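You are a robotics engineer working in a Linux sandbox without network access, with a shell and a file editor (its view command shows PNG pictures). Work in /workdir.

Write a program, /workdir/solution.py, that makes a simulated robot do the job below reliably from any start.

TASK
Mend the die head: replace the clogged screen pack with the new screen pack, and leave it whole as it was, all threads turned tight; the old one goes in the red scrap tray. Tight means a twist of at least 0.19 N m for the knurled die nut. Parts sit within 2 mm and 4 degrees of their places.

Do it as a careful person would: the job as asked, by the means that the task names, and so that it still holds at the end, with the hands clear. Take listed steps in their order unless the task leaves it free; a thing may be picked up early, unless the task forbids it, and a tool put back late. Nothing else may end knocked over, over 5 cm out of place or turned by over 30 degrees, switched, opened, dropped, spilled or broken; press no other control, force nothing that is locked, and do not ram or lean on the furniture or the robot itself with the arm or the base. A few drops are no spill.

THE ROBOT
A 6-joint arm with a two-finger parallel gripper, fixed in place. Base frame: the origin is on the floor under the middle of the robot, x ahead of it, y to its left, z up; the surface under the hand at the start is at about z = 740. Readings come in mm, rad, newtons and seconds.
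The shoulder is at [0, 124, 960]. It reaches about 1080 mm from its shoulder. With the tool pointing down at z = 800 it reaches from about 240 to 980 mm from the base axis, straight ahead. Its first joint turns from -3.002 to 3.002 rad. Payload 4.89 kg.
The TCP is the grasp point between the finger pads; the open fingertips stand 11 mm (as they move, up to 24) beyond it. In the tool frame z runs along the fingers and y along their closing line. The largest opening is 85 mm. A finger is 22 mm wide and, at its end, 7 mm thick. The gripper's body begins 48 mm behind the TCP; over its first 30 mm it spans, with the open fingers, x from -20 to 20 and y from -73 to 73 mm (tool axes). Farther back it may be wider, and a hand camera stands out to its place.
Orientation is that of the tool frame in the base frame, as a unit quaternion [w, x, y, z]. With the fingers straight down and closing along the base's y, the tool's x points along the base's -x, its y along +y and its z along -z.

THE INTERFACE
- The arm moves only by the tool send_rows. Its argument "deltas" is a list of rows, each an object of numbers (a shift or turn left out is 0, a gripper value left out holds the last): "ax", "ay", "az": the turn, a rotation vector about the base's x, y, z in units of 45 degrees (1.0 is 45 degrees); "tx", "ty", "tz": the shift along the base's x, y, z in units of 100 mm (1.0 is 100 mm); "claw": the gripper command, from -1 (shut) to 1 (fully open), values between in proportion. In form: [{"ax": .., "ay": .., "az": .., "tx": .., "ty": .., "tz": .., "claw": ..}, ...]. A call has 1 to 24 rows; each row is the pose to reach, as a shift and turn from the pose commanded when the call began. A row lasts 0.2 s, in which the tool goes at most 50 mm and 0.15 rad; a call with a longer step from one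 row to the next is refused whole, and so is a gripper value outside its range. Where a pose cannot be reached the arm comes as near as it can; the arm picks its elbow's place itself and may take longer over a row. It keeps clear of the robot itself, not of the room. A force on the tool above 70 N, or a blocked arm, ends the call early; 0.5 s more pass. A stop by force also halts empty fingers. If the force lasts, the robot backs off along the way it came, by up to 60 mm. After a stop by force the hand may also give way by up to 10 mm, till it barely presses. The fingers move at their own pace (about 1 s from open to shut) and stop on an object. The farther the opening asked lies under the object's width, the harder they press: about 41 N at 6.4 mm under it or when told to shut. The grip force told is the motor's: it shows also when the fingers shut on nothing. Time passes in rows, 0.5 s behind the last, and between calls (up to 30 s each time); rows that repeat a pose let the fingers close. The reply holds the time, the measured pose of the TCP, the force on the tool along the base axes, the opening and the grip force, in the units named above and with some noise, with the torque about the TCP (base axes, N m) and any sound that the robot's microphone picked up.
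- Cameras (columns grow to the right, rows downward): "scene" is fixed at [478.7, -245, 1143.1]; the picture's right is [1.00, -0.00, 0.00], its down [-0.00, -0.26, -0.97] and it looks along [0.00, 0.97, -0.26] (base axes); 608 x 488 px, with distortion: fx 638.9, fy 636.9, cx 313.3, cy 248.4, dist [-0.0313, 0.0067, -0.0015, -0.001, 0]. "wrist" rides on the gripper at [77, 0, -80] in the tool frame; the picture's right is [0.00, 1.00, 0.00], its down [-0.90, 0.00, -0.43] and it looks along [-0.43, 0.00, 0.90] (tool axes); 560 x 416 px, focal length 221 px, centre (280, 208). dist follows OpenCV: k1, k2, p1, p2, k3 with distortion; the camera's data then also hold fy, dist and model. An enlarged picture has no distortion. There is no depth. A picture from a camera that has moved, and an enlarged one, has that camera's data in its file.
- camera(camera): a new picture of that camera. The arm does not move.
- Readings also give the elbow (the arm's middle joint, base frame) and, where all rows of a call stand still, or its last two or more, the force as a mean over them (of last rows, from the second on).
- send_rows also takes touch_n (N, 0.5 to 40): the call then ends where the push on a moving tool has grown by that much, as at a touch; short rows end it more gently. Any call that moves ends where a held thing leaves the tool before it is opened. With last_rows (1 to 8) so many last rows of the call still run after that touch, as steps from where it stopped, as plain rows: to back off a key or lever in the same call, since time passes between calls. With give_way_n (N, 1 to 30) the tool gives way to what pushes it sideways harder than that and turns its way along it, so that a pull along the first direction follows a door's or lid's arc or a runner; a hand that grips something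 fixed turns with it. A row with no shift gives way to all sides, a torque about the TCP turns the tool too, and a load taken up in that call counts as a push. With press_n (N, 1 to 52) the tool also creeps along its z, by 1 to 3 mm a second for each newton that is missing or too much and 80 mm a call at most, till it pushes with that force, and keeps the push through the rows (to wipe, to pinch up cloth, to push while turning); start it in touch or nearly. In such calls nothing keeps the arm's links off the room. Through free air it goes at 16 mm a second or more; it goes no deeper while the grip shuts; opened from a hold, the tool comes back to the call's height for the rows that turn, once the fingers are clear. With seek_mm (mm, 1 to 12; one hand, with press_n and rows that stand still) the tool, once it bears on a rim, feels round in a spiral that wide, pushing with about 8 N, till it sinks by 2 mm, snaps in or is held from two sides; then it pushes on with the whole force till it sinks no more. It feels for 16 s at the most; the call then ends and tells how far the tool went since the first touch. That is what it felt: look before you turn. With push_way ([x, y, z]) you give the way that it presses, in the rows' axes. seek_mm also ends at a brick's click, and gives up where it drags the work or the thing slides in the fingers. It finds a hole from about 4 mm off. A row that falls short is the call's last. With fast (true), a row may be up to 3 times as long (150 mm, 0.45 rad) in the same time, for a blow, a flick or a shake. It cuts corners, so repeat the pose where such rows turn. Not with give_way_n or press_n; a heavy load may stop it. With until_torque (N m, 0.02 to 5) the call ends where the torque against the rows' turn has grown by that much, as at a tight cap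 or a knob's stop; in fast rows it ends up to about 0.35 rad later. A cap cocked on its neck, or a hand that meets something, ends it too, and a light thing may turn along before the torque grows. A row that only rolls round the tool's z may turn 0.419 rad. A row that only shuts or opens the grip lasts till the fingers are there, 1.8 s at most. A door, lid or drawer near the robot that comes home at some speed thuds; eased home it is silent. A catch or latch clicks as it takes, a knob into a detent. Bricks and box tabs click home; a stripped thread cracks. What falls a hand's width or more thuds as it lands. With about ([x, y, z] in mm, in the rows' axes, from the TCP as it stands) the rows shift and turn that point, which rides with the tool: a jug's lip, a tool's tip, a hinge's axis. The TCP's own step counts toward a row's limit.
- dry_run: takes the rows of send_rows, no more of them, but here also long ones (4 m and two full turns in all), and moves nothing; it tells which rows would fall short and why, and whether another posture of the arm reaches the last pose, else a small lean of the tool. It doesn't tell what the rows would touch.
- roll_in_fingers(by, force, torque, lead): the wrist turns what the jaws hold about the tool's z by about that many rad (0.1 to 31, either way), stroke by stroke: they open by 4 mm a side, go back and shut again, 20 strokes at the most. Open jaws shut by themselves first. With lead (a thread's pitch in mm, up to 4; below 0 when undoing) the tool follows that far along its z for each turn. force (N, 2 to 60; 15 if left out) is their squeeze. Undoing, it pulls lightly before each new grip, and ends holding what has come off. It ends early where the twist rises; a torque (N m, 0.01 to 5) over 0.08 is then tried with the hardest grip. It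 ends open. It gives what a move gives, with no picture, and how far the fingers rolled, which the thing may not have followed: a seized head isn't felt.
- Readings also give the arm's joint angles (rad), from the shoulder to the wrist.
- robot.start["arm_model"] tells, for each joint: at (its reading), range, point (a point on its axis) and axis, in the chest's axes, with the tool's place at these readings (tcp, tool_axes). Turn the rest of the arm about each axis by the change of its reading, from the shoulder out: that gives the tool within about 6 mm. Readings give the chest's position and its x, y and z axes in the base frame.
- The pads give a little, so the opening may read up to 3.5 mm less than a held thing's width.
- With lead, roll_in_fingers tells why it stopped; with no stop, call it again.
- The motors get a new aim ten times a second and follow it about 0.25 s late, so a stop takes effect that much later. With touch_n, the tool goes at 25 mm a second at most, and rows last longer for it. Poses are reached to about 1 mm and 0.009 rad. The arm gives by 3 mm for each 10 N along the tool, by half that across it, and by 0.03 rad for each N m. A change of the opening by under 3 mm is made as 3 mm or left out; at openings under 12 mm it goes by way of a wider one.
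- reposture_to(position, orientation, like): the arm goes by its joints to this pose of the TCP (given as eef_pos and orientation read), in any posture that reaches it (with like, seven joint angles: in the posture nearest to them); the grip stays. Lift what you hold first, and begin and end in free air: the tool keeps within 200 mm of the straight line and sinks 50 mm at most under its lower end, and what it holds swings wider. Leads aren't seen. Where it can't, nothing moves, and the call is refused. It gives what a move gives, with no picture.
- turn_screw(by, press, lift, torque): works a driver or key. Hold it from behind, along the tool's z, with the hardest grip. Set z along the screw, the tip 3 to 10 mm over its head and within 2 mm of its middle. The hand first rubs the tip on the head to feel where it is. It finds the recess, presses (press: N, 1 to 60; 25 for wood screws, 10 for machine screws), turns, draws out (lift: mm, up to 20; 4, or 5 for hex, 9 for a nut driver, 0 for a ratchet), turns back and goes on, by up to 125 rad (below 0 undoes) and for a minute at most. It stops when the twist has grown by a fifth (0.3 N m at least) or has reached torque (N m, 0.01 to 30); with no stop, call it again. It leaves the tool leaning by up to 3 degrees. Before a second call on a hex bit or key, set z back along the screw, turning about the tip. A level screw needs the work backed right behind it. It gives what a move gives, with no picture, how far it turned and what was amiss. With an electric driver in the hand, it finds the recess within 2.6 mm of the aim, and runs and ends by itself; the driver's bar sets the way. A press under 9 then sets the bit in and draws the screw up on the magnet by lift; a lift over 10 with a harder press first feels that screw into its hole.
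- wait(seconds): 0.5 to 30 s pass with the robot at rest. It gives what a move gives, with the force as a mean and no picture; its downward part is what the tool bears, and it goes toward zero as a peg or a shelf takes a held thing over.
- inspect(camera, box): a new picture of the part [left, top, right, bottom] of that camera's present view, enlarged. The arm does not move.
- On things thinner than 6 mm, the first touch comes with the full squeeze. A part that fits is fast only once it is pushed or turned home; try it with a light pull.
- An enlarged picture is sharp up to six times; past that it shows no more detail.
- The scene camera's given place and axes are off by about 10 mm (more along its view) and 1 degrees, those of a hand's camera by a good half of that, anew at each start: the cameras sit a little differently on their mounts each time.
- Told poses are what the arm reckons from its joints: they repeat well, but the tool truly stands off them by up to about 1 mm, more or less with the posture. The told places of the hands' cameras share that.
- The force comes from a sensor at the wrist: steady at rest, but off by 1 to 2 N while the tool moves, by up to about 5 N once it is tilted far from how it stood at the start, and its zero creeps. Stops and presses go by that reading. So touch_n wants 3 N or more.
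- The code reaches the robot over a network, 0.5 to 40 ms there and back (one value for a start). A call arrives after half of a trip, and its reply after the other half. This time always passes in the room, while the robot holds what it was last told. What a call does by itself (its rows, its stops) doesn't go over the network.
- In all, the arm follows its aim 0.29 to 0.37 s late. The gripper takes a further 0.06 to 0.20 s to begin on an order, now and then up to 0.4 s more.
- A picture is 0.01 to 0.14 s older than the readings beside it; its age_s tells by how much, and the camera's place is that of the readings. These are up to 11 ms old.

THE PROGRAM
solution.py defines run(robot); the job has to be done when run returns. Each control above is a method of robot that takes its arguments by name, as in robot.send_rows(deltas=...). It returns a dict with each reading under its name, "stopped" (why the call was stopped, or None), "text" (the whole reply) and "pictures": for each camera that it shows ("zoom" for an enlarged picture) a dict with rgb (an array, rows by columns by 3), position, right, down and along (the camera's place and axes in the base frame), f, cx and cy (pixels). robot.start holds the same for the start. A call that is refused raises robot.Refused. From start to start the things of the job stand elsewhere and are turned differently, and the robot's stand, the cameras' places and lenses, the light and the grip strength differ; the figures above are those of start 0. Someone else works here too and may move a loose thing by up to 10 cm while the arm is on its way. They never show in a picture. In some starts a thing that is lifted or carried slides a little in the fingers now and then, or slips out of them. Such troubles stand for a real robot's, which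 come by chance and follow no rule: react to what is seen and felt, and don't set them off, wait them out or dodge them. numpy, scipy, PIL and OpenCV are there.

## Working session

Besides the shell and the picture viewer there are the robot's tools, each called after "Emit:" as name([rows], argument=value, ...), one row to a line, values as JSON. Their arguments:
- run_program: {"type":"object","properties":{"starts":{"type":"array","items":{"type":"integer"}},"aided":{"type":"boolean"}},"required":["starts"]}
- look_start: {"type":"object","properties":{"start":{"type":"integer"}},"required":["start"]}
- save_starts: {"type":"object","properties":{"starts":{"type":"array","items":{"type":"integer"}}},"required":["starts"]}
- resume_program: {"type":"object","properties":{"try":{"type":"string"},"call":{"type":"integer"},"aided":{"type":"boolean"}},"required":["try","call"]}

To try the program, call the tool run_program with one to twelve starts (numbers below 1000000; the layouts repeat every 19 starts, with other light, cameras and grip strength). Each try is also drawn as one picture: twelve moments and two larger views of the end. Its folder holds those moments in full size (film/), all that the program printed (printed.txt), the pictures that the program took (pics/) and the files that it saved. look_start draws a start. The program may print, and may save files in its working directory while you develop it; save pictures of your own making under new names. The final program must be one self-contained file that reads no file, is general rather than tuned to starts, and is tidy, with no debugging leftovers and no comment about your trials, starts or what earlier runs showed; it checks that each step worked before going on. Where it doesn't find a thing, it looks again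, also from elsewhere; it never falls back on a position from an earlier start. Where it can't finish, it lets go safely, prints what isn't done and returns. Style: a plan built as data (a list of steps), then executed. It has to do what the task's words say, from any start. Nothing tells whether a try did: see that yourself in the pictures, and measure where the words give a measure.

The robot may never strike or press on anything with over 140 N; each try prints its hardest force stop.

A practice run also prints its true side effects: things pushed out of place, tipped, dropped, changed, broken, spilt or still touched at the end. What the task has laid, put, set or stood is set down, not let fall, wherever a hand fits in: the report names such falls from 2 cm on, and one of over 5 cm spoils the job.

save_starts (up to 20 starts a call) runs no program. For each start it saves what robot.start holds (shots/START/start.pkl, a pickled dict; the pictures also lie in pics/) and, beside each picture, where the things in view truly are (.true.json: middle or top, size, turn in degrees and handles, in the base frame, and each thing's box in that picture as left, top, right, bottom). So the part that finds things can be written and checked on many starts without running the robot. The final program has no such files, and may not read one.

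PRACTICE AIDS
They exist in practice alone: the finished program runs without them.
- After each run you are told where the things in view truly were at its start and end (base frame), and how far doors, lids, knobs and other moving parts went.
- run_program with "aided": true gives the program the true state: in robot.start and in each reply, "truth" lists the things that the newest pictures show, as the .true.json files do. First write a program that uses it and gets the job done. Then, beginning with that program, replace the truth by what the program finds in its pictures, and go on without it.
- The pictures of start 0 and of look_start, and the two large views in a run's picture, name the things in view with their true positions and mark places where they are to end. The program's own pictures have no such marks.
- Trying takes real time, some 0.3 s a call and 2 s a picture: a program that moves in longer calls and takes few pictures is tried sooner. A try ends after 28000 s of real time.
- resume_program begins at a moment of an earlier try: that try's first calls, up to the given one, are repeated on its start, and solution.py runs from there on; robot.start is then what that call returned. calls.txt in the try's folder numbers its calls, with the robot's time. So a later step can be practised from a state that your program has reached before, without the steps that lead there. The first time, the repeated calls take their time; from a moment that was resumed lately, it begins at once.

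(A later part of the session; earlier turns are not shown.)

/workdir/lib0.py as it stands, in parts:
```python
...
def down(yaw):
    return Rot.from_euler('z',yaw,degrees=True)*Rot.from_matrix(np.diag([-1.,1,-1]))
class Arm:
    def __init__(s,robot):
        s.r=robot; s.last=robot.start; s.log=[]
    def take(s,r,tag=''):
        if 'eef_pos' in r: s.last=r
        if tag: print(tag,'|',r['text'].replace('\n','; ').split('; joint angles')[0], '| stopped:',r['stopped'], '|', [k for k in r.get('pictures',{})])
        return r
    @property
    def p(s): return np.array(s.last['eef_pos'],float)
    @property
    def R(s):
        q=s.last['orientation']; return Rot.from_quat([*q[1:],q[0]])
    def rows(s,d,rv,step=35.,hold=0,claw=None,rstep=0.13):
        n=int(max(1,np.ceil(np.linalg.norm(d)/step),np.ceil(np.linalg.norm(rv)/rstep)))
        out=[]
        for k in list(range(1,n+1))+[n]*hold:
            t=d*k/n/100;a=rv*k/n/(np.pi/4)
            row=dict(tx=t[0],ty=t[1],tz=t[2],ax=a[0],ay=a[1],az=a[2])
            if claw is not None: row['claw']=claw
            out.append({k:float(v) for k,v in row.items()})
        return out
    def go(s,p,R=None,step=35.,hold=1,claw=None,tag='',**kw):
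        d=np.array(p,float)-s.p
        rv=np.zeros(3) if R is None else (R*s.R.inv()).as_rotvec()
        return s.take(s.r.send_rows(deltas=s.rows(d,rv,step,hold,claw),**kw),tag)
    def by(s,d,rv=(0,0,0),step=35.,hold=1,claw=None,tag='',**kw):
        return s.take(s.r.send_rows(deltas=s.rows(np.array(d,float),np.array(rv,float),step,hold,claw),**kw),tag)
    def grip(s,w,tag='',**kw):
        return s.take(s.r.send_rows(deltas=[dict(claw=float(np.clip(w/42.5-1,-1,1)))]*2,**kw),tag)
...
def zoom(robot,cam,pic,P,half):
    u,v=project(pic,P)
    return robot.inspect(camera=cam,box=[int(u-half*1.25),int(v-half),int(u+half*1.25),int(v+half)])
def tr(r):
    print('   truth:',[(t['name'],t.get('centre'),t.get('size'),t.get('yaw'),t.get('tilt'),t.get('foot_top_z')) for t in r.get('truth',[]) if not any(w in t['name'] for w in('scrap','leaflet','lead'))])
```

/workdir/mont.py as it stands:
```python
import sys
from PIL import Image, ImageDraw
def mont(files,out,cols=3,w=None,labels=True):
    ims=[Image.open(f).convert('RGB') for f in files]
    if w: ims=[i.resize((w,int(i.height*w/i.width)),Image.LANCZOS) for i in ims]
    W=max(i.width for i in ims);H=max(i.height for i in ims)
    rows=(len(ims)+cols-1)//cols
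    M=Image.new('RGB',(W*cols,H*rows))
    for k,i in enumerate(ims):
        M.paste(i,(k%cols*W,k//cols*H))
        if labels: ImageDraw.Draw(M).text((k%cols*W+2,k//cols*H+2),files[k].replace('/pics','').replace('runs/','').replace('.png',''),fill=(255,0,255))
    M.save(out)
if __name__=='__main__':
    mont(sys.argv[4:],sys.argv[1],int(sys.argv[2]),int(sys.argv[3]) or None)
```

Emit:
resume_program(try="004_start0", call=13, aided=true)

```text
start 0: the program ran to its end; ended at 190 s after 15 calls; force stops 0; side effects: die nut is still touched; picture: runs/005_start0/film.png
truly, at the start (base frame, mm): new screen pack middle [472.0, 507.0, 748.0], turned 119.0 degrees; brass die middle [584.0, 561.0, 848.0], turned -45.0 degrees; knurled die nut middle [584.0, 561.0, 811.0], turned -45.0 degrees; die scrap top [408.0, 652.0, 744.0], turned -30.0 degrees
truly, at the end (base frame, mm): new screen pack middle [472.0, 507.0, 748.0], turned 119.0 degrees; breaker plate middle [584.0, 561.0, 809.0], turned -45.0 degrees; flow cone middle [584.0, 561.0, 824.0], turned -45.0 degrees; brass die middle [584.0, 561.0, 848.0], turned -45.0 degrees; knurled die nut middle [585.0, 561.0, 931.0], turned 5.0 degrees; clogged screen pack middle [584.0, 561.0, 796.0], turned -45.0 degrees; die scrap top [408.0, 652.0, 744.0], turned -30.0 degrees; die head leaflet middle [702.0, 685.0, 873.0], turned -43.0 degrees; red scrap tray middle [408.0, 652.0, 755.0], turned -30.0 degrees
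48.0], [32.0, 32.0, 36.0], -45.0, 0, [830.0, 866.0]), ('knurled die nut', [584.0, 561.0, 825.0], [47.0, 47.0, 74.0], 5.0, 0, [788.0, 862.0])]
up | t: 183.4; eef_pos: [583.9, 561.1, 851.2]; orientation: [0.002, -0.383, 0.924, 0.001]; contact_force: [-0.5, 0.8, -4.5]; mean force: [-0.67, 1.06, -4.45]; moment: [-0.1, -0.08, -0.01]; width: 46.4; gripper_force: 39.8 | stopped: None | []
   truth: [('new screen pack', [472.0, 507.0, 748.0], [32.0, 32.0, 17.0], 119.0, 0, [740.0, 757.0]), ('brass die', [584.0, 561.0, 848.0], [32.0, 32.0, 36.0], -45.0, 0, [830.0, 866.0]), ('knurled die nut', [584.0, 561.0, 827.0], [47.0, 47.0, 74.0], 5.0, 0, [790.0, 864.0])]
up | t: 184.8; eef_pos: [584.1, 561.1, 853.3]; orientation: [0.002, -0.383, 0.924, 0.001]; contact_force: [-1.1, -0.2, -4.3]; mean force: [-0.96, -0.13, -4.39]; moment: [0.03, -0.17, -0.02]; width: 46.4; gripper_force: 40.0 | stopped: None | []
   truth: [('new screen pack', [472.0, 507.0, 748.0], [32.0, 32.0, 17.0], 119.0, 0, [740.0, 757.0]), ('brass die', [584.0, 561.0, 848.0], [32.0, 32.0, 36.0], -45.0, 0, [830.0, 866.0]), ('knurled die nut', [584.0, 561.0, 829.0], [47.0, 47.0, 74.0], 5.0, 0, [792.0, 866.0])]
lift | t: 189.9; eef_pos: [584.8, 561.0, 955.0]; orientation: [0.002, -0.383, 0.924, 0.001]; contact_force: [-0.4, 0.5, -4.6]; mean force: [-0.61, 0.44, -4.54]; moment: [-0.06, -0.07, -0.02]; width: 46.0; gripper_force: 40.2 | stopped: None | []
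   truth: [('new screen pack', [472.0, 507.0, 748.0], [32.0, 32.0, 17.0], 119.0, 0, [740.0, 757.0]), ('breaker plate', [584.0, 561.0, 809.0], [32.0, 32.0, 19.0], -45.0, 0, [800.0, 819.0]), ('flow cone', [584.0, 561.0, 824.0], [32.0, 32.0, 21.0], -45.0, 0, [814.0, 835.0]), ('brass die', [584.0, 561.0, 848.0], [32.0, 32.0, 36.0], -45.0, 0, [830.0, 866.0]), ('knurled die nut', [585.0, 561.0, 931.0], [47.0, 47.0, 74.0], 5.0, 0, [894.0, 968.0]), ('clogged screen pack', [584.0, 561.0, 796.0], [32.0, 32.0, 17.0], -45.0, 0, [788.0, 805.0])]
   truth: [('new screen pack', [472.0, 507.0, 748.0], [32.0, 32.0, 17.0], 119.0, 0, [740.0, 757.0]), ('breaker plate', [584.0, 561.0, 809.0], [32.0, 32.0, 19.0], -45.0, 0, [800.0, 819.0]), ('flow cone', [584.0, 561.0, 824.0], [32.0, 32.0, 21.0], -45.0, 0, [814.0, 835.0]), ('brass die', [584.0, 561.0, 848.0], [32.0, 32.0, 36.0], -45.0, 0, [830.0, 866.0]), ('knurled die nut', [585.0, 561.0, 931.0], [47.0, 47.0, 74.0], 5.0, 0, [894.0, 968.0]), ('clogged screen pack', [584.0, 561.0, 796.0], [32.0, 32.0, 17.0], -45.0, 0, [788.0, 805.0])]
```

```bash
cd /workdir; grep -v truth runs/005_start0/printed.txt | cut -c1-260; python3 mont.py m.png 3 0 $(ls runs/005_start0/pics/*.png | tail -3); ls runs/005_start0/pics/
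```

```text
re | t: 167.8; eef_pos: [582.5, 563.1, 843.5]; orientation: [-0.003, 0.961, 0.278, 0.007]; contact_force: [-0.9, 0.7, 1.0]; moment: [-0.1, -0.14, -0.02]; width: 70.3; gripper_force: 0.1 | stopped: None | []
re | t: 173.2; eef_pos: [583.7, 561.3, 843.2]; orientation: [0.002, -0.383, 0.924, 0.001]; contact_force: [-0.7, 0.0, 0.7]; moment: [0.0, -0.1, 0.0]; width: 70.3; gripper_force: 0.0 | stopped: None | []
re | t: 174.2; eef_pos: [583.6, 561.3, 843.1]; orientation: [0.002, -0.384, 0.924, 0.001]; contact_force: [-0.5, 0.0, 0.6]; moment: [-0.01, -0.08, 0.0]; width: 70.3; gripper_force: 0.0 | stopped: None | []
grip | t: 176.4; eef_pos: [583.7, 561.2, 843.3]; orientation: [0.002, -0.383, 0.924, 0.002]; contact_force: [-1.1, 0.4, 1.1]; mean force: [-0.5, 0.07, 1.0]; moment: [-0.02, -0.05, 0.0]; width: 46.4; gripper_force: 40.6 | stopped: None | []
up | t: 177.8; eef_pos: [583.7, 561.2, 843.7]; orientation: [0.002, -0.383, 0.924, 0.001]; contact_force: [-0.5, 0.1, -3.2]; mean force: [-0.56, 0.17, -2.81]; moment: [-0.02, -0.08, 0.0]; width: 46.4; gripper_force: 40.0 | stopped: None | []
up | t: 179.2; eef_pos: [583.9, 561.3, 845.3]; orientation: [0.002, -0.383, 0.924, 0.001]; contact_force: [-0.6, 0.3, -4.6]; mean force: [-0.55, 0.02, -4.54]; moment: [-0.03, -0.09, 0.0]; width: 46.4; gripper_force: 40.6 | stopped: None | []
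up | t: 180.6; eef_pos: [583.9, 561.3, 847.2]; orientation: [0.002, -0.383, 0.924, 0.001]; contact_force: [-0.4, 0.2, -4.8]; mean force: [-0.42, 0.15, -4.71]; moment: [-0.03, -0.06, 0.0]; width: 46.4; gripper_force: 40.5 | stopped: None | []
up | t: 182.0; eef_pos: [584.0, 561.0, 849.3]; orientation: [0.002, -0.383, 0.924, 0.001]; contact_force: [-0.8, 0.3, -4.4]; mean force: [-0.82, 0.39, -4.28]; moment: [-0.03, -0.13, -0.01]; width: 46.4; gripper_force: 40.3 | stopped: None | []
up | t: 183.4; eef_pos: [583.9, 561.1, 851.2]; orientation: [0.002, -0.383, 0.924, 0.001]; contact_force: [-0.5, 0.8, -4.5]; mean force: [-0.67, 1.06, -4.45]; moment: [-0.1, -0.08, -0.01]; width: 46.4; gripper_force: 39.8 | stopped: None | []
up | t: 184.8; eef_pos: [584.1, 561.1, 853.3]; orientation: [0.002, -0.383, 0.924, 0.001]; contact_force: [-1.1, -0.2, -4.3]; mean force: [-0.96, -0.13, -4.39]; moment: [0.03, -0.17, -0.02]; width: 46.4; gripper_force: 40.0 | stopped: None | []
lift | t: 189.9; eef_pos: [584.8, 561.0, 955.0]; orientation: [0.002, -0.383, 0.924, 0.001]; contact_force: [-0.4, 0.5, -4.6]; mean force: [-0.61, 0.44, -4.54]; moment: [-0.06, -0.07, -0.02]; width: 46.0; gripper_force: 40.2 | stopped: None | []
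020_scene.json
020_scene.png
034_zoom.json
034_zoom.png
035_zoom.json
035_zoom.png
036_wrist.json
036_wrist.png
```

View /workdir/m.png

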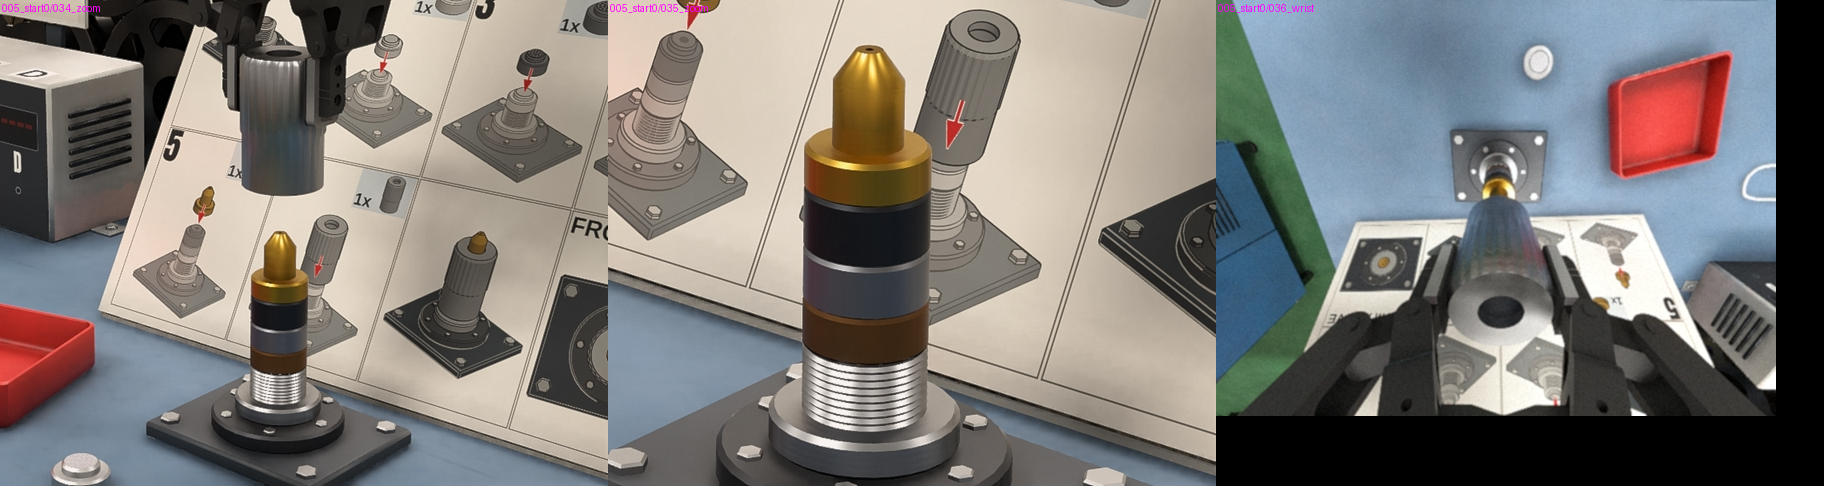

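```bash
cd /workdir; cat > exp.py <<'E'
def run(robot):
    a=Arm(robot)
    h=np.array([584,561.]); U=np.array([1,1])/2**.5; V=np.array([-1,1])/2**.5
    sp=h-40*U-130*V
    a.go([*sp,955],down(45),tag='mv')
    a.go([*sp,812],down(45),tag='mv')
    a.go([*sp,812],down(45),tag='mv')
    tr(a.by([0,0,-20],step=2,hold=2,tag='set',touch_n=5))
    a.take(robot.wait(seconds=0.5),'wait')
    tr(a.grip(70,tag='open'))
    a.by([0,0,100])
    s2=h-110*U-60*V
    a.go([*s2,900]);a.go([*s2,780],down(45));a.go([*s2,780],down(45))
    for w in (85,60,47,40,32,18):
        a.grip(w,tag='w')
        a.by([0,0,-40],step=1.5 ,hold=0,tag='touch',touch_n=4) if w!=85 else a.by([0,0,-35],step=1.5 ,hold=0,tag='touch',touch_n=4)
        a.take(robot.wait(seconds=0.5),'wait')
        a.go([*s2,772],down(45),tag='up')
E
sed -i 's/a.by(\[0,0,-40\],step=1.5/a.by([0,0,-24],step=1.0/' exp.py; cat lib0.py exp.py > solution.py; tail -3 runs/005_start0/calls.txt
```

```text
26 189.9 s inspect
27 189.9 s inspect
28 189.9 s camera
```

Emit:
resume_program(try="005_start0", call=25, aided=true)

```text
start 0: the program ran to its end; ended at 244 s after 34 calls; force stops 0; side effects: none; picture: runs/006_start0/film.png
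truly, at the start (base frame, mm): new screen pack middle [472.0, 507.0, 748.0], turned 119.0 degrees; brass die middle [584.0, 561.0, 848.0], turned -45.0 degrees; knurled die nut middle [584.0, 561.0, 811.0], turned -45.0 degrees; die scrap top [408.0, 652.0, 744.0], turned -30.0 degrees
truly, at the end (base frame, mm): new screen pack middle [472.0, 507.0, 748.0], turned 119.0 degrees; knurled die nut middle [648.0, 441.0, 777.0], turned 5.0 degrees; die scrap top [408.0, 652.0, 744.0], turned -30.0 degrees; red scrap tray middle [408.0, 652.0, 755.0], turned -30.0 degrees; die head leaflet middle [702.0, 685.0, 873.0], turned -43.0 degrees
os: [549.2, 440.4, 762.9]; orientation: [0.002, -0.384, 0.924, 0.003]; contact_force: [-1.4, 0.2, 0.8]; mean force: [-1.51, 0.22, 0.81]; moment: [-0.04, -0.19, 0.02]; width: 40.3; gripper_force: 0.1 | stopped: None | []
up | t: 232.4; eef_pos: [548.3, 440.9, 771.7]; orientation: [0.0, -0.384, 0.924, -0.002]; contact_force: [-0.7, -0.3, 0.2]; moment: [0.06, -0.11, -0.01]; width: 40.3; gripper_force: 0.1 | stopped: None | []
w | t: 233.6; eef_pos: [548.3, 440.8, 771.7]; orientation: [0.0, -0.379, 0.925, -0.002]; contact_force: [-0.4, -0.3, 0.2]; mean force: [-0.48, -0.4, 0.1]; moment: [0.06, -0.06, -0.01]; width: 32.3; gripper_force: 0.1 | stopped: None | []
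touch | t: 236.1; eef_pos: [548.4, 440.7, 763.9]; orientation: [0.0, -0.379, 0.925, -0.002]; contact_force: [-0.8, 0.0, 1.8]; moment: [0.0, -0.13, 0.02]; width: 32.3; gripper_force: 0.0 | stopped: stopped in row 10: the force on the tool changed by as much as was asked; the commanded pose now lies on the row's line, as far along as the tool got | []
wait | t: 237.1; eef_pos: [548.4, 440.7, 763.9]; orientation: [0.0, -0.379, 0.925, -0.002]; contact_force: [-0.6, -0.2, 1.9]; mean force: [-0.64, -0.11, 1.73]; moment: [0.02, -0.11, 0.02]; width: 32.3; gripper_force: 0.1 | stopped: None | []
up | t: 238.1; eef_pos: [548.2, 440.9, 772.7]; orientation: [0.001, -0.383, 0.924, -0.002]; contact_force: [-0.3, 0.4, 0.6]; moment: [-0.06, -0.07, -0.01]; width: 32.3; gripper_force: 0.1 | stopped: None | []
w | t: 239.5; eef_pos: [548.2, 440.9, 771.9]; orientation: [0.0, -0.383, 0.924, -0.002]; contact_force: [-0.1, 0.0, 0.7]; mean force: [-0.24, -0.04, 0.77]; moment: [0.0, -0.04, 0.0]; width: 18.5; gripper_force: 0.1 | stopped: None | []
touch | t: 242.2; eef_pos: [548.5, 440.9, 764.8]; orientation: [0.0, -0.383, 0.924, -0.002]; contact_force: [0.2, -0.6, 1.2]; moment: [0.05, 0.02, 0.02]; width: 18.5; gripper_force: 0.2 | stopped: stopped in row 11: the force on the tool changed by as much as was asked; the commanded pose now lies on the row's line, as far along as the tool got | []
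wait | t: 243.2; eef_pos: [548.5, 440.9, 764.8]; orientation: [0.0, -0.383, 0.924, -0.002]; contact_force: [0.2, -0.7, 1.2]; mean force: [0.31, -0.66, 1.13]; moment: [0.06, 0.03, 0.02]; width: 18.5; gripper_force: 0.0 | stopped: None | []
up | t: 244.2; eef_pos: [548.4, 440.8, 772.1]; orientation: [0.0, -0.383, 0.924, -0.002]; contact_force: [0.2, -0.4, 0.2]; moment: [0.05, 0.02, -0.02]; width: 18.5; gripper_force: 0.2 | stopped: None | []
```

```bash
cd /workdir; grep -v truth runs/006_start0/printed.txt | sed -e 's/orientation[^;]*;//' -e 's/moment[^;]*;//' | cut -c1-260
```

```text
mv | t: 191.5; eef_pos: [647.5, 440.0, 954.6];  contact_force: [-0.4, 0.7, -3.5];  width: 46.0; gripper_force: 39.7 | stopped: None | []
mv | t: 193.3; eef_pos: [647.1, 441.6, 812.4];  contact_force: [0.1, -0.7, -3.8];  width: 46.0; gripper_force: 39.8 | stopped: None | []
mv | t: 194.3; eef_pos: [648.2, 440.7, 812.0];  contact_force: [-0.8, 0.3, -4.6];  width: 46.0; gripper_force: 39.9 | stopped: None | []
set | t: 196.4; eef_pos: [647.6, 440.9, 801.4];  contact_force: [0.1, -0.3, -2.8];  width: 46.0; gripper_force: 40.1 | stopped: stopped in row 8: the force on the tool changed by as much as was asked; the commanded pose now lies on the row's line, as far along
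wait | t: 197.4; eef_pos: [647.6, 440.9, 801.4];  contact_force: [-0.5, -0.2, -2.6]; mean force: [-0.36, -0.34, -2.54];  width: 46.0; gripper_force: 39.8 | stopped: None | []
open | t: 199.0; eef_pos: [647.6, 440.9, 801.4];  contact_force: [-0.4, -0.6, 0.0]; mean force: [-0.4, -0.56, -0.45];  width: 69.9; gripper_force: 0.0 | stopped: None | []
w | t: 205.8; eef_pos: [549.1, 439.7, 780.4];  contact_force: [0.2, 0.5, 0.1]; mean force: [0.02, 0.32, 0.22];  width: 85.3; gripper_force: 0.0 | stopped: None | []
touch | t: 210.9; eef_pos: [548.7, 440.5, 751.6];  contact_force: [-0.9, 0.1, 0.4];  width: 85.3; gripper_force: 0.1 | stopped: stopped in row 23: the force on the tool changed by as much as was asked; the commanded pose now lies on the row's line, as far alon
wait | t: 211.9; eef_pos: [548.8, 440.5, 751.6];  contact_force: [-0.8, 0.2, 0.0]; mean force: [-0.9, 0.15, 0.45];  width: 85.3; gripper_force: 0.3 | stopped: None | []
up | t: 212.9; eef_pos: [547.7, 440.7, 772.2];  contact_force: [-0.6, -0.1, -0.2];  width: 85.3; gripper_force: 0.0 | stopped: None | []
w | t: 214.3; eef_pos: [547.8, 440.7, 772.2];  contact_force: [-0.6, -0.2, -0.1]; mean force: [-0.66, -0.28, -0.33];  width: 60.5; gripper_force: 0.1 | stopped: None | []
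touch | t: 218.0; eef_pos: [548.4, 440.9, 759.6];  contact_force: [-1.0, 0.7, 0.5];  width: 60.5; gripper_force: 0.0 | stopped: stopped in row 16: the force on the tool changed by as much as was asked; the commanded pose now lies on the row's line, as far alon
wait | t: 219.0; eef_pos: [548.4, 440.9, 759.6];  contact_force: [-1.1, 0.9, 0.6]; mean force: [-0.96, 0.76, 0.57];  width: 60.5; gripper_force: 0.1 | stopped: None | []
up | t: 220.0; eef_pos: [548.3, 440.6, 771.2];  contact_force: [0.2, 0.5, 0.2];  width: 60.5; gripper_force: 0.0 | stopped: None | []
w | t: 221.4; eef_pos: [548.3, 440.6, 772.4];  contact_force: [-0.2, -0.7, 0.2]; mean force: [0.03, -0.34, 0.26];  width: 47.2; gripper_force: 0.0 | stopped: None | []
touch | t: 224.3; eef_pos: [548.2, 440.6, 762.0];  contact_force: [-0.9, 0.0, 0.7];  width: 47.2; gripper_force: 0.1 | stopped: stopped in row 12: the force on the tool changed by as much as was asked; the commanded pose now lies on the row's line, as far alon
wait | t: 225.3; eef_pos: [548.2, 440.7, 762.1];  contact_force: [-0.9, 0.0, 0.8]; mean force: [-0.89, -0.08, 0.72];  width: 47.2; gripper_force: 0.0 | stopped: None | []
up | t: 226.3; eef_pos: [549.2, 440.5, 772.1];  contact_force: [-0.1, -0.2, -0.3];  width: 47.2; gripper_force: 0.1 | stopped: None | []
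w | t: 227.5; eef_pos: [549.1, 440.4, 772.1];  contact_force: [-0.2, -0.5, -0.1]; mean force: [-0.25, -0.5, -0.33];  width: 40.3; gripper_force: 0.0 | stopped: None | []
touch | t: 230.4; eef_pos: [549.1, 440.4, 762.9];  contact_force: [-1.6, 0.1, 0.8];  width: 40.3; gripper_force: 0.1 | stopped: stopped in row 12: the force on the tool changed by as much as was asked; the commanded pose now lies on the row's line, as far alon
wait | t: 231.4; eef_pos: [549.2, 440.4, 762.9];  contact_force: [-1.4, 0.2, 0.8]; mean force: [-1.51, 0.22, 0.81];  width: 40.3; gripper_force: 0.1 | stopped: None | []
up | t: 232.4; eef_pos: [548.3, 440.9, 771.7];  contact_force: [-0.7, -0.3, 0.2];  width: 40.3; gripper_force: 0.1 | stopped: None | []
w | t: 233.6; eef_pos: [548.3, 440.8, 771.7];  contact_force: [-0.4, -0.3, 0.2]; mean force: [-0.48, -0.4, 0.1];  width: 32.3; gripper_force: 0.1 | stopped: None | []
touch | t: 236.1; eef_pos: [548.4, 440.7, 763.9];  contact_force: [-0.8, 0.0, 1.8];  width: 32.3; gripper_force: 0.0 | stopped: stopped in row 10: the force on the tool changed by as much as was asked; the commanded pose now lies on the row's line, as far alon
wait | t: 237.1; eef_pos: [548.4, 440.7, 763.9];  contact_force: [-0.6, -0.2, 1.9]; mean force: [-0.64, -0.11, 1.73];  width: 32.3; gripper_force: 0.1 | stopped: None | []
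up | t: 238.1; eef_pos: [548.2, 440.9, 772.7];  contact_force: [-0.3, 0.4, 0.6];  width: 32.3; gripper_force: 0.1 | stopped: None | []
w | t: 239.5; eef_pos: [548.2, 440.9, 771.9];  contact_force: [-0.1, 0.0, 0.7]; mean force: [-0.24, -0.04, 0.77];  width: 18.5; gripper_force: 0.1 | stopped: None | []
touch | t: 242.2; eef_pos: [548.5, 440.9, 764.8];  contact_force: [0.2, -0.6, 1.2];  width: 18.5; gripper_force: 0.2 | stopped: stopped in row 11: the force on the tool changed by as much as was asked; the commanded pose now lies on the row's line, as far alon
wait | t: 243.2; eef_pos: [548.5, 440.9, 764.8];  contact_force: [0.2, -0.7, 1.2]; mean force: [0.31, -0.66, 1.13];  width: 18.5; gripper_force: 0.0 | stopped: None | []
up | t: 244.2; eef_pos: [548.4, 440.8, 772.1];  contact_force: [0.2, -0.4, 0.2];  width: 18.5; gripper_force: 0.2 | stopped: None | []
```

```bash
cd /workdir; sed -n 24,34p runs/006_start0/calls.txt; python3 - <<'E'
import re
s=open('lib0.py').read()
s=s.replace("""        if tag: print(tag,'|',r['text'].replace('\\n','; ').split('; joint angles')[0], '| stopped:',r['stopped'], '|', [k for k in r.get('pictures',{})])""",
"""        if tag: print(tag,r['t'],r['eef_pos'],'F',r.get('mean force',r['contact_force']),'M',r['moment'],'w',r['width'],r['gripper_force'],(r['stopped'] or '')[:60],{k:v for k,v in r.items() if k not in KNOWN} or '')""")
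s=s.replace("class Arm:","KNOWN=['stopped', 'text', 't', 'eef_pos', 'orientation', 'contact_force', 'moment', 'width', 'gripper_force', 'joint angles', 'elbow', \"joints allow a turn about the tool's z of\", 'chest position', 'chest axes', 'truth', 'pictures','mean force']\nclass Arm:")
s=s.replace("def tr(r):","def tr(r,only=''):").replace("""[(t['name'],t.get('centre'),t.get('size'),t.get('yaw'),t.get('tilt'),t.get('foot_top_z')) for t in r.get('truth',[]) if not""","""[(t['name'],t.get('centre'),t.get('yaw'),t.get('tilt'),t.get('foot_top_z')) for t in r.get('truth',[]) if only in t['name'] and not""")
open('lib0.py','w').write(s)
E
cat > exp.py <<'E'
def run(robot):
    a=Arm(robot)
    sc=robot.camera(camera='scene')['pictures']['scene']
    h=np.array([584,561.]); U=np.array([1,1])/2**.5; V=np.array([-1,1])/2**.5
    D=down(45)
    def at(xy,z,tag=''):
        a.go([*xy,z],D); 
        for i in range(3):
            if np.linalg.norm(a.p-[*xy,z])>0.35: a.go([*xy,z],D)
        if tag: a.take(a.last,tag)
    a.by([0,0,30]); a.grip(50)
    spots=[h-100*U-20*V,h-90*U-80*V,h-40*U+90*V]
    for name,z0,sp in (('brass',830,spots[0]),('cone',814,spots[1]),('breaker',800,spots[2])):
        a.go([*h,920],D)
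        at(h,z0+2+24.3,'at')
        a.grip(24,tag='grip')
        a.by([0,0,8],step=2,hold=2,tag='lift')
        a.by([0,0,20],step=10,hold=2,tag='lift')
        r=robot.camera(camera='wrist'); tr(r,name)
        zoom(robot,'wrist',r['pictures']['wrist'],a.p-[0,0,18],50)
        if name!='brass':
          for off in ((0,0),(1,0),(2,0),(3,0),(0,2),(0,3)):
            at(h+off[0]*U+off[1]*V,z0+2+24.3+8)
            tr(a.by([0,0,-10],step=1,hold=0,touch_n=5,tag=f'try{off}'),name)
            a.by([0,0,10])
        a.go([*sp,a.p[2]+5],D)
        at(sp,740+26.3+5)
        a.by([0,0,-10],step=1,hold=0,touch_n=4,tag='set')
        tr(a.grip(50,tag='open'),name)
        a.go([*sp,920],D)
    a.go([*(h-40*U),900],D)
    robot.camera(camera='wrist')
    zoom(robot,'scene',sc,[*h,780],60)
E
cat lib0.py exp.py > solution.py
```

```text
24 184.8 s send_rows
25 189.9 s send_rows
26 191.5 s send_rows
27 193.3 s send_rows
28 194.3 s send_rows
29 196.4 s send_rows
30 197.4 s wait
31 199.0 s send_rows
32 200.4 s send_rows
33 201.8 s send_rows
34 203.4 s send_rows
```

Emit:
resume_program(try="006_start0", call=32, aided=true)

```text
start 0: the program ran to its end; ended at 342 s after 112 calls; force stops 0; side effects: none; picture: runs/007_start0/film.png
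truly, at the start (base frame, mm): new screen pack middle [472.0, 507.0, 748.0], turned 119.0 degrees; brass die middle [584.0, 561.0, 848.0], turned -45.0 degrees; knurled die nut middle [584.0, 561.0, 811.0], turned -45.0 degrees; die scrap top [408.0, 652.0, 744.0], turned -30.0 degrees
truly, at the end (base frame, mm): new screen pack middle [472.0, 507.0, 748.0], turned 119.0 degrees; breaker plate middle [492.0, 597.0, 749.0], turned -46.0 degrees; flow cone middle [577.0, 440.0, 750.0], turned -52.0 degrees; brass die middle [527.0, 476.0, 758.0], turned -45.0 degrees; knurled die nut middle [648.0, 441.0, 777.0], turned 5.0 degrees; clogged screen pack middle [585.0, 561.0, 796.0], turned -46.0 degrees; die scrap top [408.0, 652.0, 744.0], turned -30.0 degrees; die head leaflet middle [702.0, 685.0, 873.0], turned -43.0 degrees; red scrap tray middle [408.0, 652.0, 755.0], turned -30.0 degrees
 31.9 40.1  
   truth: [('breaker plate', [583.0, 561.0, 809.0], -46.0, 0, [800.0, 819.0])]
try(1, 0) 304.6 [585.0, 561.9, 826.3] F [-0.8, 1.0, 0.9] M [-0.15, -0.14, 0.02] w 31.9 40.2 stopped in row 10: the force on the tool changed by as much  {'stopped in row 10': "the force on the tool changed by as much as was asked; the commanded pose now lies on the row's line, as far along as the tool got"}
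   truth: [('breaker plate', [585.0, 562.0, 810.0], -46.0, 0, [800.0, 819.0])]
try(2, 0) 312.6 [585.1, 562.0, 826.4] F [0.0, 0.1, 0.9] M [-0.03, -0.03, 0.03] w 31.9 39.6 stopped in row 10: the force on the tool changed by as much  {'stopped in row 10': "the force on the tool changed by as much as was asked; the commanded pose now lies on the row's line, as far along as the tool got"}
   truth: [('breaker plate', [585.0, 562.0, 810.0], -46.0, 0, [800.0, 819.0])]
try(3, 0) 316.7 [585.8, 563.0, 829.3] F [0.1, 0.7, -0.3] M [-0.09, 0.01, 0.03] w 31.9 39.5 stopped in row 8: the force on the tool changed by as much a {'stopped in row 8': "the force on the tool changed by as much as was asked; the commanded pose now lies on the row's line, as far along as the tool got"}
   truth: [('breaker plate', [586.0, 563.0, 813.0], -46.0, 3, [802.0, 823.0])]
try(0, 2) 324.1 [583.6, 562.7, 829.2] F [-0.6, -1.3, -0.2] M [-0.14, -0.2, 0.0] w 31.9 39.6 stopped in row 10: the force on the tool changed by as much  {'stopped in row 10': "the force on the tool changed by as much as was asked; the commanded pose now lies on the row's line, as far along as the tool got"}
   truth: [('breaker plate', [584.0, 563.0, 812.0], -46.0, 2, [802.0, 822.0])]
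try(0, 3) 331.0 [582.2, 562.7, 831.3] F [-0.1, 1.0, 0.6] M [-0.12, -0.05, 0.03] w 31.9 39.8 stopped in row 6: the force on the tool changed by as much a {'stopped in row 6': "the force on the tool changed by as much as was asked; the commanded pose now lies on the row's line, as far along as the tool got"}
   truth: [('breaker plate', [582.0, 563.0, 815.0], -46.0, 2, [804.0, 825.0])]
set 337.6 [492.4, 596.7, 766.9] F [0.0, -0.2, 0.0] M [0.02, -0.03, 0.02] w 31.9 39.4 stopped in row 6: the force on the tool changed by as much a {'stopped in row 6': "the force on the tool changed by as much as was asked; the commanded pose now lies on the row's line, as far along as the tool got"}
open 339.0 [492.1, 597.0, 766.8] F [-1.4, 1.05, -0.17] M [-0.01, -0.08, -0.01] w 50.0 0.0  
   truth: [('breaker plate', [492.0, 597.0, 749.0], -46.0, 0, [740.0, 759.0])]
```

```bash
cd /workdir; cat runs/007_start0/printed.txt | cut -c1-220;  python3 mont.py m.png 4 480 $(ls runs/007_start0/pics/*.png | tail -8)
```

```text
at 208.7 [584.5, 561.0, 857.0] F [-0.4, 0.2, 0.5] M [-0.02, -0.06, 0.0] w 50.0 0.0  
grip 210.9 [584.6, 560.9, 857.0] F [-0.6, 0.22, 0.39] M [-0.02, -0.13, 0.01] w 31.9 40.0  
lift 212.7 [584.4, 560.7, 864.6] F [-0.67, -0.07, -0.96] M [0.01, -0.13, -0.01] w 31.9 40.5  
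lift 214.1 [584.4, 560.7, 884.7] F [-0.76, 0.22, -1.03] M [-0.09, -0.13, -0.02] w 31.9 40.4  
   truth: [('brass die', [584.0, 561.0, 876.0], -45.0, 0, [858.0, 894.0])]
set 220.4 [527.5, 476.2, 767.0] F [-0.3, -0.1, 0.0] M [0.01, -0.04, 0.01] w 31.9 39.6 stopped in row 8: the force on the tool changed by as much a {'stopped in row 8': "the force on the tool changed by as much as was ask
open 221.8 [527.5, 476.2, 767.0] F [-0.07, -0.25, -0.14] M [0.05, 0.0, 0.0] w 50.0 0.0  
   truth: [('brass die', [527.0, 476.0, 758.0], -45.0, 0, [740.0, 776.0])]
at 226.4 [584.1, 560.9, 840.6] F [-0.9, 0.6, 0.1] M [-0.09, -0.15, 0.02] w 50.0 0.1  
grip 228.6 [584.2, 560.9, 840.8] F [-1.04, 0.54, -0.02] M [-0.11, -0.15, 0.02] w 31.9 39.5  
lift 230.4 [584.1, 560.8, 848.7] F [-0.56, 0.1, -0.62] M [0.0, -0.05, -0.01] w 31.9 40.4  
lift 231.8 [584.1, 560.6, 868.4] F [-0.44, -0.47, -0.32] M [0.09, 0.0, -0.01] w 31.9 39.8  
   truth: [('flow cone', [584.0, 561.0, 852.0], -45.0, 0, [842.0, 863.0])]
try(0, 0) 238.6 [583.4, 560.8, 840.9] F [-0.7, 0.1, 1.0] M [0.0, -0.12, 0.01] w 31.9 39.5 stopped in row 10: the force on the tool changed by as much  {'stopped in row 10': "the force on the tool changed by as much as wa
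   truth: [('flow cone', [583.0, 561.0, 825.0], -46.0, 0, [814.0, 835.0])]
try(1, 0) 246.6 [584.4, 561.0, 840.6] F [-0.4, 0.3, 0.6] M [-0.05, -0.06, 0.01] w 31.9 40.1 stopped in row 10: the force on the tool changed by as much  {'stopped in row 10': "the force on the tool changed by as much as 
   truth: [('flow cone', [584.0, 561.0, 825.0], -45.0, 0, [814.0, 835.0])]
try(2, 0) 252.3 [585.8, 562.4, 840.5] F [-1.1, 0.5, 1.5] M [-0.06, -0.15, 0.03] w 31.9 39.6 stopped in row 10: the force on the tool changed by as much  {'stopped in row 10': "the force on the tool changed by as much as 
   truth: [('flow cone', [586.0, 562.0, 825.0], -45.0, 0, [814.0, 835.0])]
try(3, 0) 259.6 [585.4, 562.7, 842.7] F [-0.7, -0.3, -0.4] M [-0.01, -0.07, 0.01] w 31.9 39.5 stopped in row 9: the force on the tool changed by as much a {'stopped in row 9': "the force on the tool changed by as much as
   truth: [('flow cone', [586.0, 563.0, 827.0], -45.0, 1, [816.0, 837.0])]
try(0, 2) 267.3 [582.9, 562.0, 840.5] F [-0.5, 0.4, 1.3] M [-0.07, -0.08, 0.0] w 31.9 40.4 stopped in row 10: the force on the tool changed by as much  {'stopped in row 10': "the force on the tool changed by as much as w
   truth: [('flow cone', [583.0, 562.0, 825.0], -45.0, 0, [814.0, 835.0])]
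try(0, 3) 271.6 [582.1, 562.5, 843.4] F [1.3, -0.6, 1.1] M [-0.02, -0.21, 0.01] w 31.9 40.0 stopped in row 9: the force on the tool changed by as much a {'stopped in row 9': "the force on the tool changed by as much as w
   truth: [('flow cone', [582.0, 563.0, 828.0], -45.0, 0, [817.0, 838.0])]
set 279.6 [577.1, 440.6, 766.5] F [-0.8, 0.4, 0.9] M [-0.07, -0.11, 0.03] w 31.5 39.3 stopped in row 7: the force on the tool changed by as much a {'stopped in row 7': "the force on the tool changed by as much as was ask
open 281.0 [577.1, 440.6, 766.5] F [-0.62, 0.37, 0.91] M [-0.02, -0.09, 0.02] w 50.0 0.1  
   truth: [('flow cone', [577.0, 440.0, 750.0], -52.0, 0, [740.0, 761.0])]
at 285.8 [584.3, 560.9, 826.2] F [-0.5, 0.3, 0.4] M [-0.06, -0.09, 0.01] w 50.0 0.0  
grip 287.9 [584.4, 560.9, 826.3] F [-0.58, 0.4, 0.41] M [-0.05, -0.12, 0.02] w 31.9 39.5  
lift 289.8 [584.3, 561.0, 833.8] F [-1.0, 0.88, 0.26] M [-0.15, -0.17, 0.0] w 31.9 40.2  
lift 291.1 [584.3, 560.7, 854.1] F [-0.86, 0.51, -0.42] M [-0.11, -0.14, 0.01] w 31.9 40.1  
   truth: [('breaker plate', [584.0, 561.0, 837.0], -46.0, 0, [828.0, 847.0])]
try(0, 0) 297.8 [583.4, 560.7, 826.2] F [-1.7, -0.3, 4.7] M [-0.07, -0.11, 0.03] w 31.9 40.1  
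   truth: [('breaker plate', [583.0, 561.0, 809.0], -46.0, 0, [800.0, 819.0])]
try(1, 0) 304.6 [585.0, 561.9, 826.3] F [-0.8, 1.0, 0.9] M [-0.15, -0.14, 0.02] w 31.9 40.2 stopped in row 10: the force on the tool changed by as much  {'stopped in row 10': "the force on the tool changed by as much as 
   truth: [('breaker plate', [585.0, 562.0, 810.0], -46.0, 0, [800.0, 819.0])]
try(2, 0) 312.6 [585.1, 562.0, 826.4] F [0.0, 0.1, 0.9] M [-0.03, -0.03, 0.03] w 31.9 39.6 stopped in row 10: the force on the tool changed by as much  {'stopped in row 10': "the force on the tool changed by as much as w
   truth: [('breaker plate', [585.0, 562.0, 810.0], -46.0, 0, [800.0, 819.0])]
try(3, 0) 316.7 [585.8, 563.0, 829.3] F [0.1, 0.7, -0.3] M [-0.09, 0.01, 0.03] w 31.9 39.5 stopped in row 8: the force on the tool changed by as much a {'stopped in row 8': "the force on the tool changed by as much as wa
   truth: [('breaker plate', [586.0, 563.0, 813.0], -46.0, 3, [802.0, 823.0])]
try(0, 2) 324.1 [583.6, 562.7, 829.2] F [-0.6, -1.3, -0.2] M [-0.14, -0.2, 0.0] w 31.9 39.6 stopped in row 10: the force on the tool changed by as much  {'stopped in row 10': "the force on the tool changed by as much as 
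   truth: [('breaker plate', [584.0, 563.0, 812.0], -46.0, 2, [802.0, 822.0])]
try(0, 3) 331.0 [582.2, 562.7, 831.3] F [-0.1, 1.0, 0.6] M [-0.12, -0.05, 0.03] w 31.9 39.8 stopped in row 6: the force on the tool changed by as much a {'stopped in row 6': "the force on the tool changed by as much as w
   truth: [('breaker plate', [582.0, 563.0, 815.0], -46.0, 2, [804.0, 825.0])]
set 337.6 [492.4, 596.7, 766.9] F [0.0, -0.2, 0.0] M [0.02, -0.03, 0.02] w 31.9 39.4 stopped in row 6: the force on the tool changed by as much a {'stopped in row 6': "the force on the tool changed by as much as was aske
open 339.0 [492.1, 597.0, 766.8] F [-1.4, 1.05, -0.17] M [-0.01, -0.08, -0.01] w 50.0 0.0  
   truth: [('breaker plate', [492.0, 597.0, 749.0], -46.0, 0, [740.0, 759.0])]
```

View /workdir/m.png

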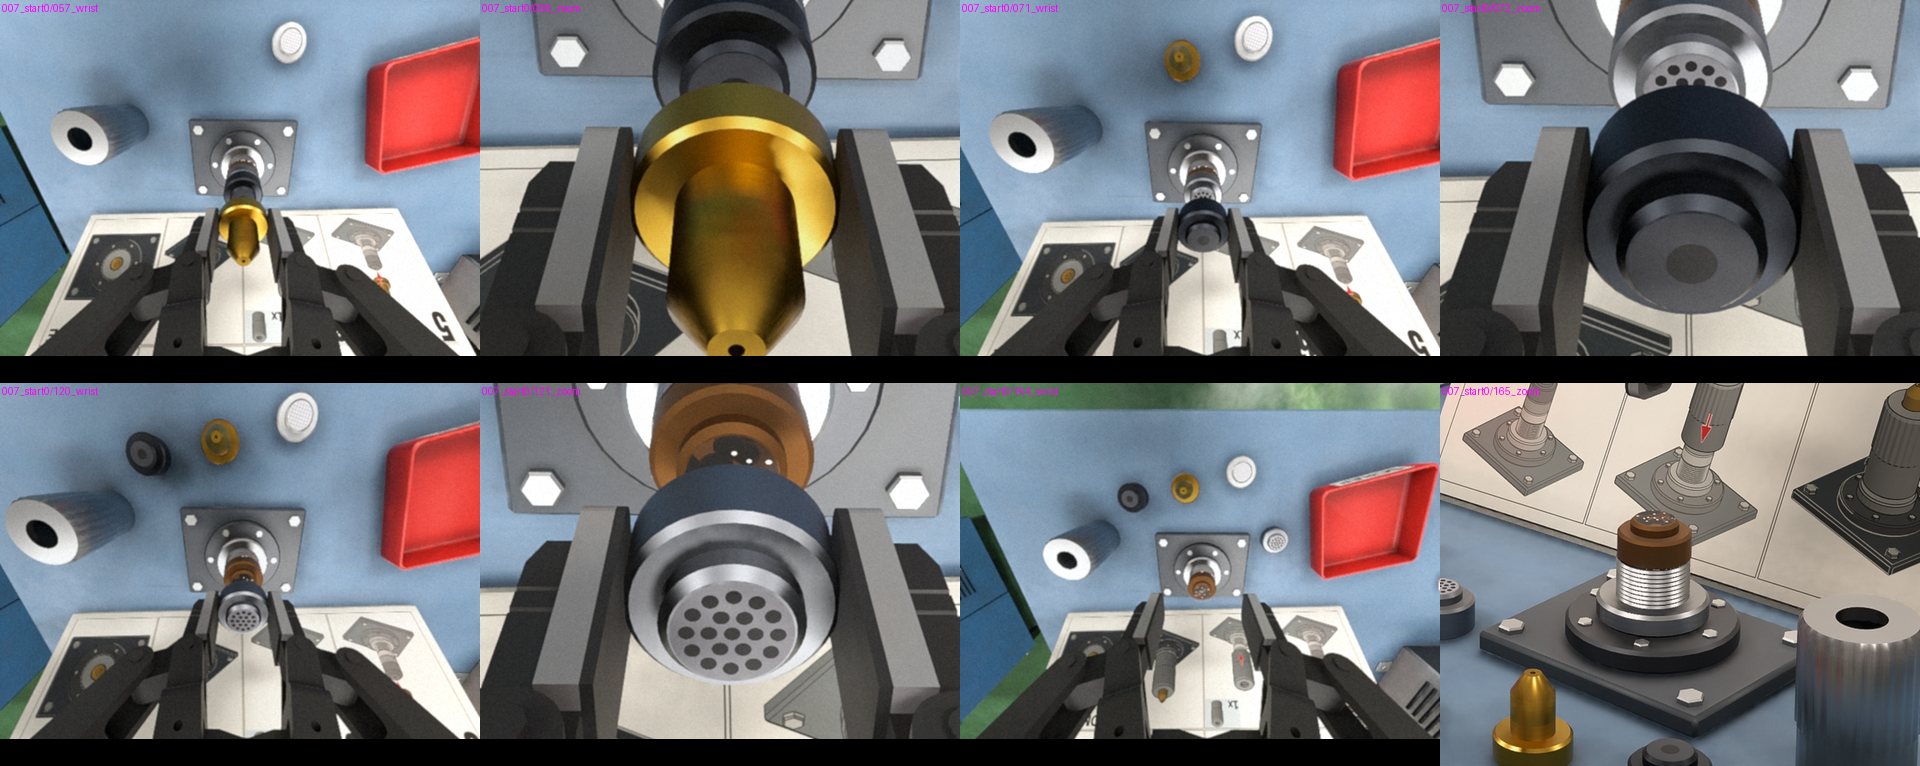

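```bash
cd /workdir; tail -4 runs/007_start0/calls.txt; sed -i 's/if k not in KNOWN}/if k not in KNOWN and not k.startswith("stopped")}/; s/or '"''"')\[:60\]/or '"''"')[:45]/' lib0.py; cat >> lib0.py <<'E'
U=np.array([1,1])/2**.5; V=np.array([-1,1])/2**.5
D=down(45)
def at(a,xy,z,tag='',R=D):
    a.go([*xy,z],R)
    for i in range(3):
        if np.linalg.norm(a.p-[*xy,z])>0.35: a.go([*xy,z],R)
    if tag: a.take(a.last,tag)
E
cat > exp.py <<'E'
def run(robot):
    a=Arm(robot)
    sc=robot.camera(camera='scene')['pictures']['scene']
    h=np.array([584.,561.])
    def carry(name,src,z0,dst,z1,zc=880):
        a.go([*src,zc],D)
        at(a,src,z0+26.3)
        a.grip(24,tag='grip')
        a.by([0,0,8],step=2,hold=0)
        a.go([*src,zc],D)
        r=robot.camera(camera='wrist')
        zoom(robot,'wrist',r['pictures']['wrist'],a.p-[0,0,18],50)
        a.go([*dst,zc],D)
        at(a,dst,z1+26.3+7)
        a.by([0,0,-12],step=1,hold=0,touch_n=5,tag='set')
        tr(a.grip(45,tag='open'),name)
        a.go([*dst,zc],D)
    carry('clogged',h,788,[408,652],744)
    robot.camera(camera='wrist')
    a.go([*h,880]);r=robot.camera(camera='wrist');zoom(robot,'wrist',r['pictures']['wrist'],[*h,788],40)
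    carry('new',[472,507],740,h,788)
    carry('breaker',[492.3,596.8],740,h,800)
    carry('cone',[577.1,440.6],740,h,814)
    carry('brass',[527.5,476.2],740,h,830,900)
    tr(zoom(robot,'scene',sc,[*h,815],45))
    a.grip(70)
    n=[647.6,440.9]
    a.go([*n,900]); at(a,n,801.4); a.grip(38,tag='grip')
    a.go([*n,940],D,step=20); a.go([*h,940],D);at(a,h,935,'above')
    r=robot.camera(camera='wrist');zoom(robot,'wrist',r['pictures']['wrist'],a.p-[0,0,25],80)
    for i in range(5):
        r=a.by([0,0,-20],step=2,hold=0,touch_n=8,tag='down'); tr(r,'nut')
        if r['stopped']: break
    tr(a.last)
E
cat lib0.py exp.py > solution.py
```

```text
141 340.8 s send_rows
142 342.2 s send_rows
143 342.2 s camera
144 342.2 s inspect
```

Emit:
resume_program(try="007_start0", call=142, aided=true)

```text
start 0: the program ran to its end; ended at 475 s after 105 calls; force stops 0; side effects: die nut is still touched; picture: runs/008_start0/film.png
truly, at the start (base frame, mm): new screen pack middle [472.0, 507.0, 748.0], turned 119.0 degrees; brass die middle [584.0, 561.0, 848.0], turned -45.0 degrees; knurled die nut middle [584.0, 561.0, 811.0], turned -45.0 degrees; die scrap top [408.0, 652.0, 744.0], turned -30.0 degrees
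truly, at the end (base frame, mm): new screen pack middle [584.0, 561.0, 796.0], turned 120.0 degrees; breaker plate middle [584.0, 561.0, 810.0], turned -46.0 degrees; flow cone middle [585.0, 561.0, 824.0], turned -45.0 degrees; brass die middle [584.0, 562.0, 848.0], turned -45.0 degrees; knurled die nut middle [584.0, 561.0, 819.0], turned 4.0 degrees; clogged screen pack middle [408.0, 652.0, 752.0], turned -45.0 degrees; die scrap top [408.0, 652.0, 744.0], turned -30.0 degrees; die head leaflet middle [702.0, 685.0, 873.0], turned -43.0 degrees; red scrap tray middle [408.0, 652.0, 755.0], turned -30.0 degrees
topped in row 11: the force on the tool chan 
open 424.6 [584.5, 561.1, 840.2] F [-0.3, 0.44, 0.73] M [-0.06, -0.06, 0.01] w 45.1 0.0  
   truth: [('flow cone', [585.0, 561.0, 824.0], -45.0, 0, [814.0, 835.0])]
grip 433.8 [526.5, 477.0, 766.2] F [-0.76, 0.17, 0.22] M [-0.03, -0.2, 0.02] w 31.9 40.0  
set 445.3 [583.8, 561.4, 856.2] F [-0.2, 0.1, 0.4] M [0.0, -0.04, 0.03] w 31.9 40.2 stopped in row 11: the force on the tool chan 
open 446.7 [583.8, 561.4, 856.2] F [-0.24, -0.03, 0.4] M [0.02, -0.02, 0.02] w 45.1 0.0  
   truth: [('brass die', [584.0, 562.0, 848.0], -45.0, 0, [830.0, 866.0])]
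   truth: [('new screen pack', [584.0, 561.0, 796.0], 120.0, 0, [788.0, 805.0]), ('breaker plate', [584.0, 561.0, 810.0], -46.0, 0, [800.0, 819.0]), ('flow cone', [585.0, 561.0, 824.0], -45.0, 0, [814.0, 835.0]), ('brass die', [584.0, 562.0, 848.0], -45.0, 0, [830.0, 866.0]), ('knurled die nut', [648.0, 441.0, 777.0], 5.0, 0, [740.0, 814.0]), ('clogged screen pack', [408.0, 652.0, 752.0], -45.0, 0, [744.0, 761.0])]
grip 454.7 [647.4, 440.8, 801.4] F [0.65, 0.34, 0.14] M [0.0, 0.13, 0.0] w 46.0 40.2  
above 462.5 [583.7, 560.7, 934.7] F [-0.6, -0.1, -4.2] M [0.0, -0.1, 0.0] w 46.0 40.0  
down 465.1 [584.1, 561.2, 914.6] F [-0.7, 0.8, -3.7] M [-0.16, -0.12, 0.03] w 46.0 40.2  
   truth: [('knurled die nut', [584.0, 561.0, 890.0], 4.0, 0, [853.0, 927.0])]
down 467.8 [584.0, 561.8, 894.6] F [-0.3, 0.5, -3.5] M [-0.08, -0.09, 0.01] w 46.0 39.9  
   truth: [('knurled die nut', [584.0, 561.0, 870.0], 4.0, 0, [833.0, 907.0])]
down 470.4 [584.6, 560.9, 875.3] F [-0.4, -0.2, -3.2] M [0.01, -0.08, 0.04] w 46.0 40.9  
   truth: [('knurled die nut', [585.0, 561.0, 851.0], 4.0, 0, [814.0, 888.0])]
down 472.9 [584.3, 561.2, 854.9] F [-0.6, 0.2, -4.0] M [-0.06, -0.1, 0.01] w 46.0 41.0  
   truth: [('knurled die nut', [584.0, 561.0, 830.0], 4.0, 0, [793.0, 867.0])]
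down 475.3 [584.6, 561.2, 843.5] F [-0.4, -0.7, -1.5] M [0.09, -0.02, 0.04] w 46.0 39.4 stopped in row 9: the force on the tool chang 
   truth: [('knurled die nut', [584.0, 561.0, 819.0], 4.0, 0, [782.0, 856.0])]
   truth: [('new screen pack', [584.0, 561.0, 796.0], 120.0, 0, [788.0, 805.0]), ('breaker plate', [584.0, 561.0, 810.0], -46.0, 0, [800.0, 819.0]), ('flow cone', [585.0, 561.0, 824.0], -45.0, 0, [814.0, 835.0]), ('brass die', [584.0, 562.0, 848.0], -45.0, 0, [830.0, 866.0]), ('knurled die nut', [584.0, 561.0, 819.0], 4.0, 0, [782.0, 856.0]), ('clogged screen pack', [408.0, 652.0, 752.0], -45.0, 0, [744.0, 761.0])]
```

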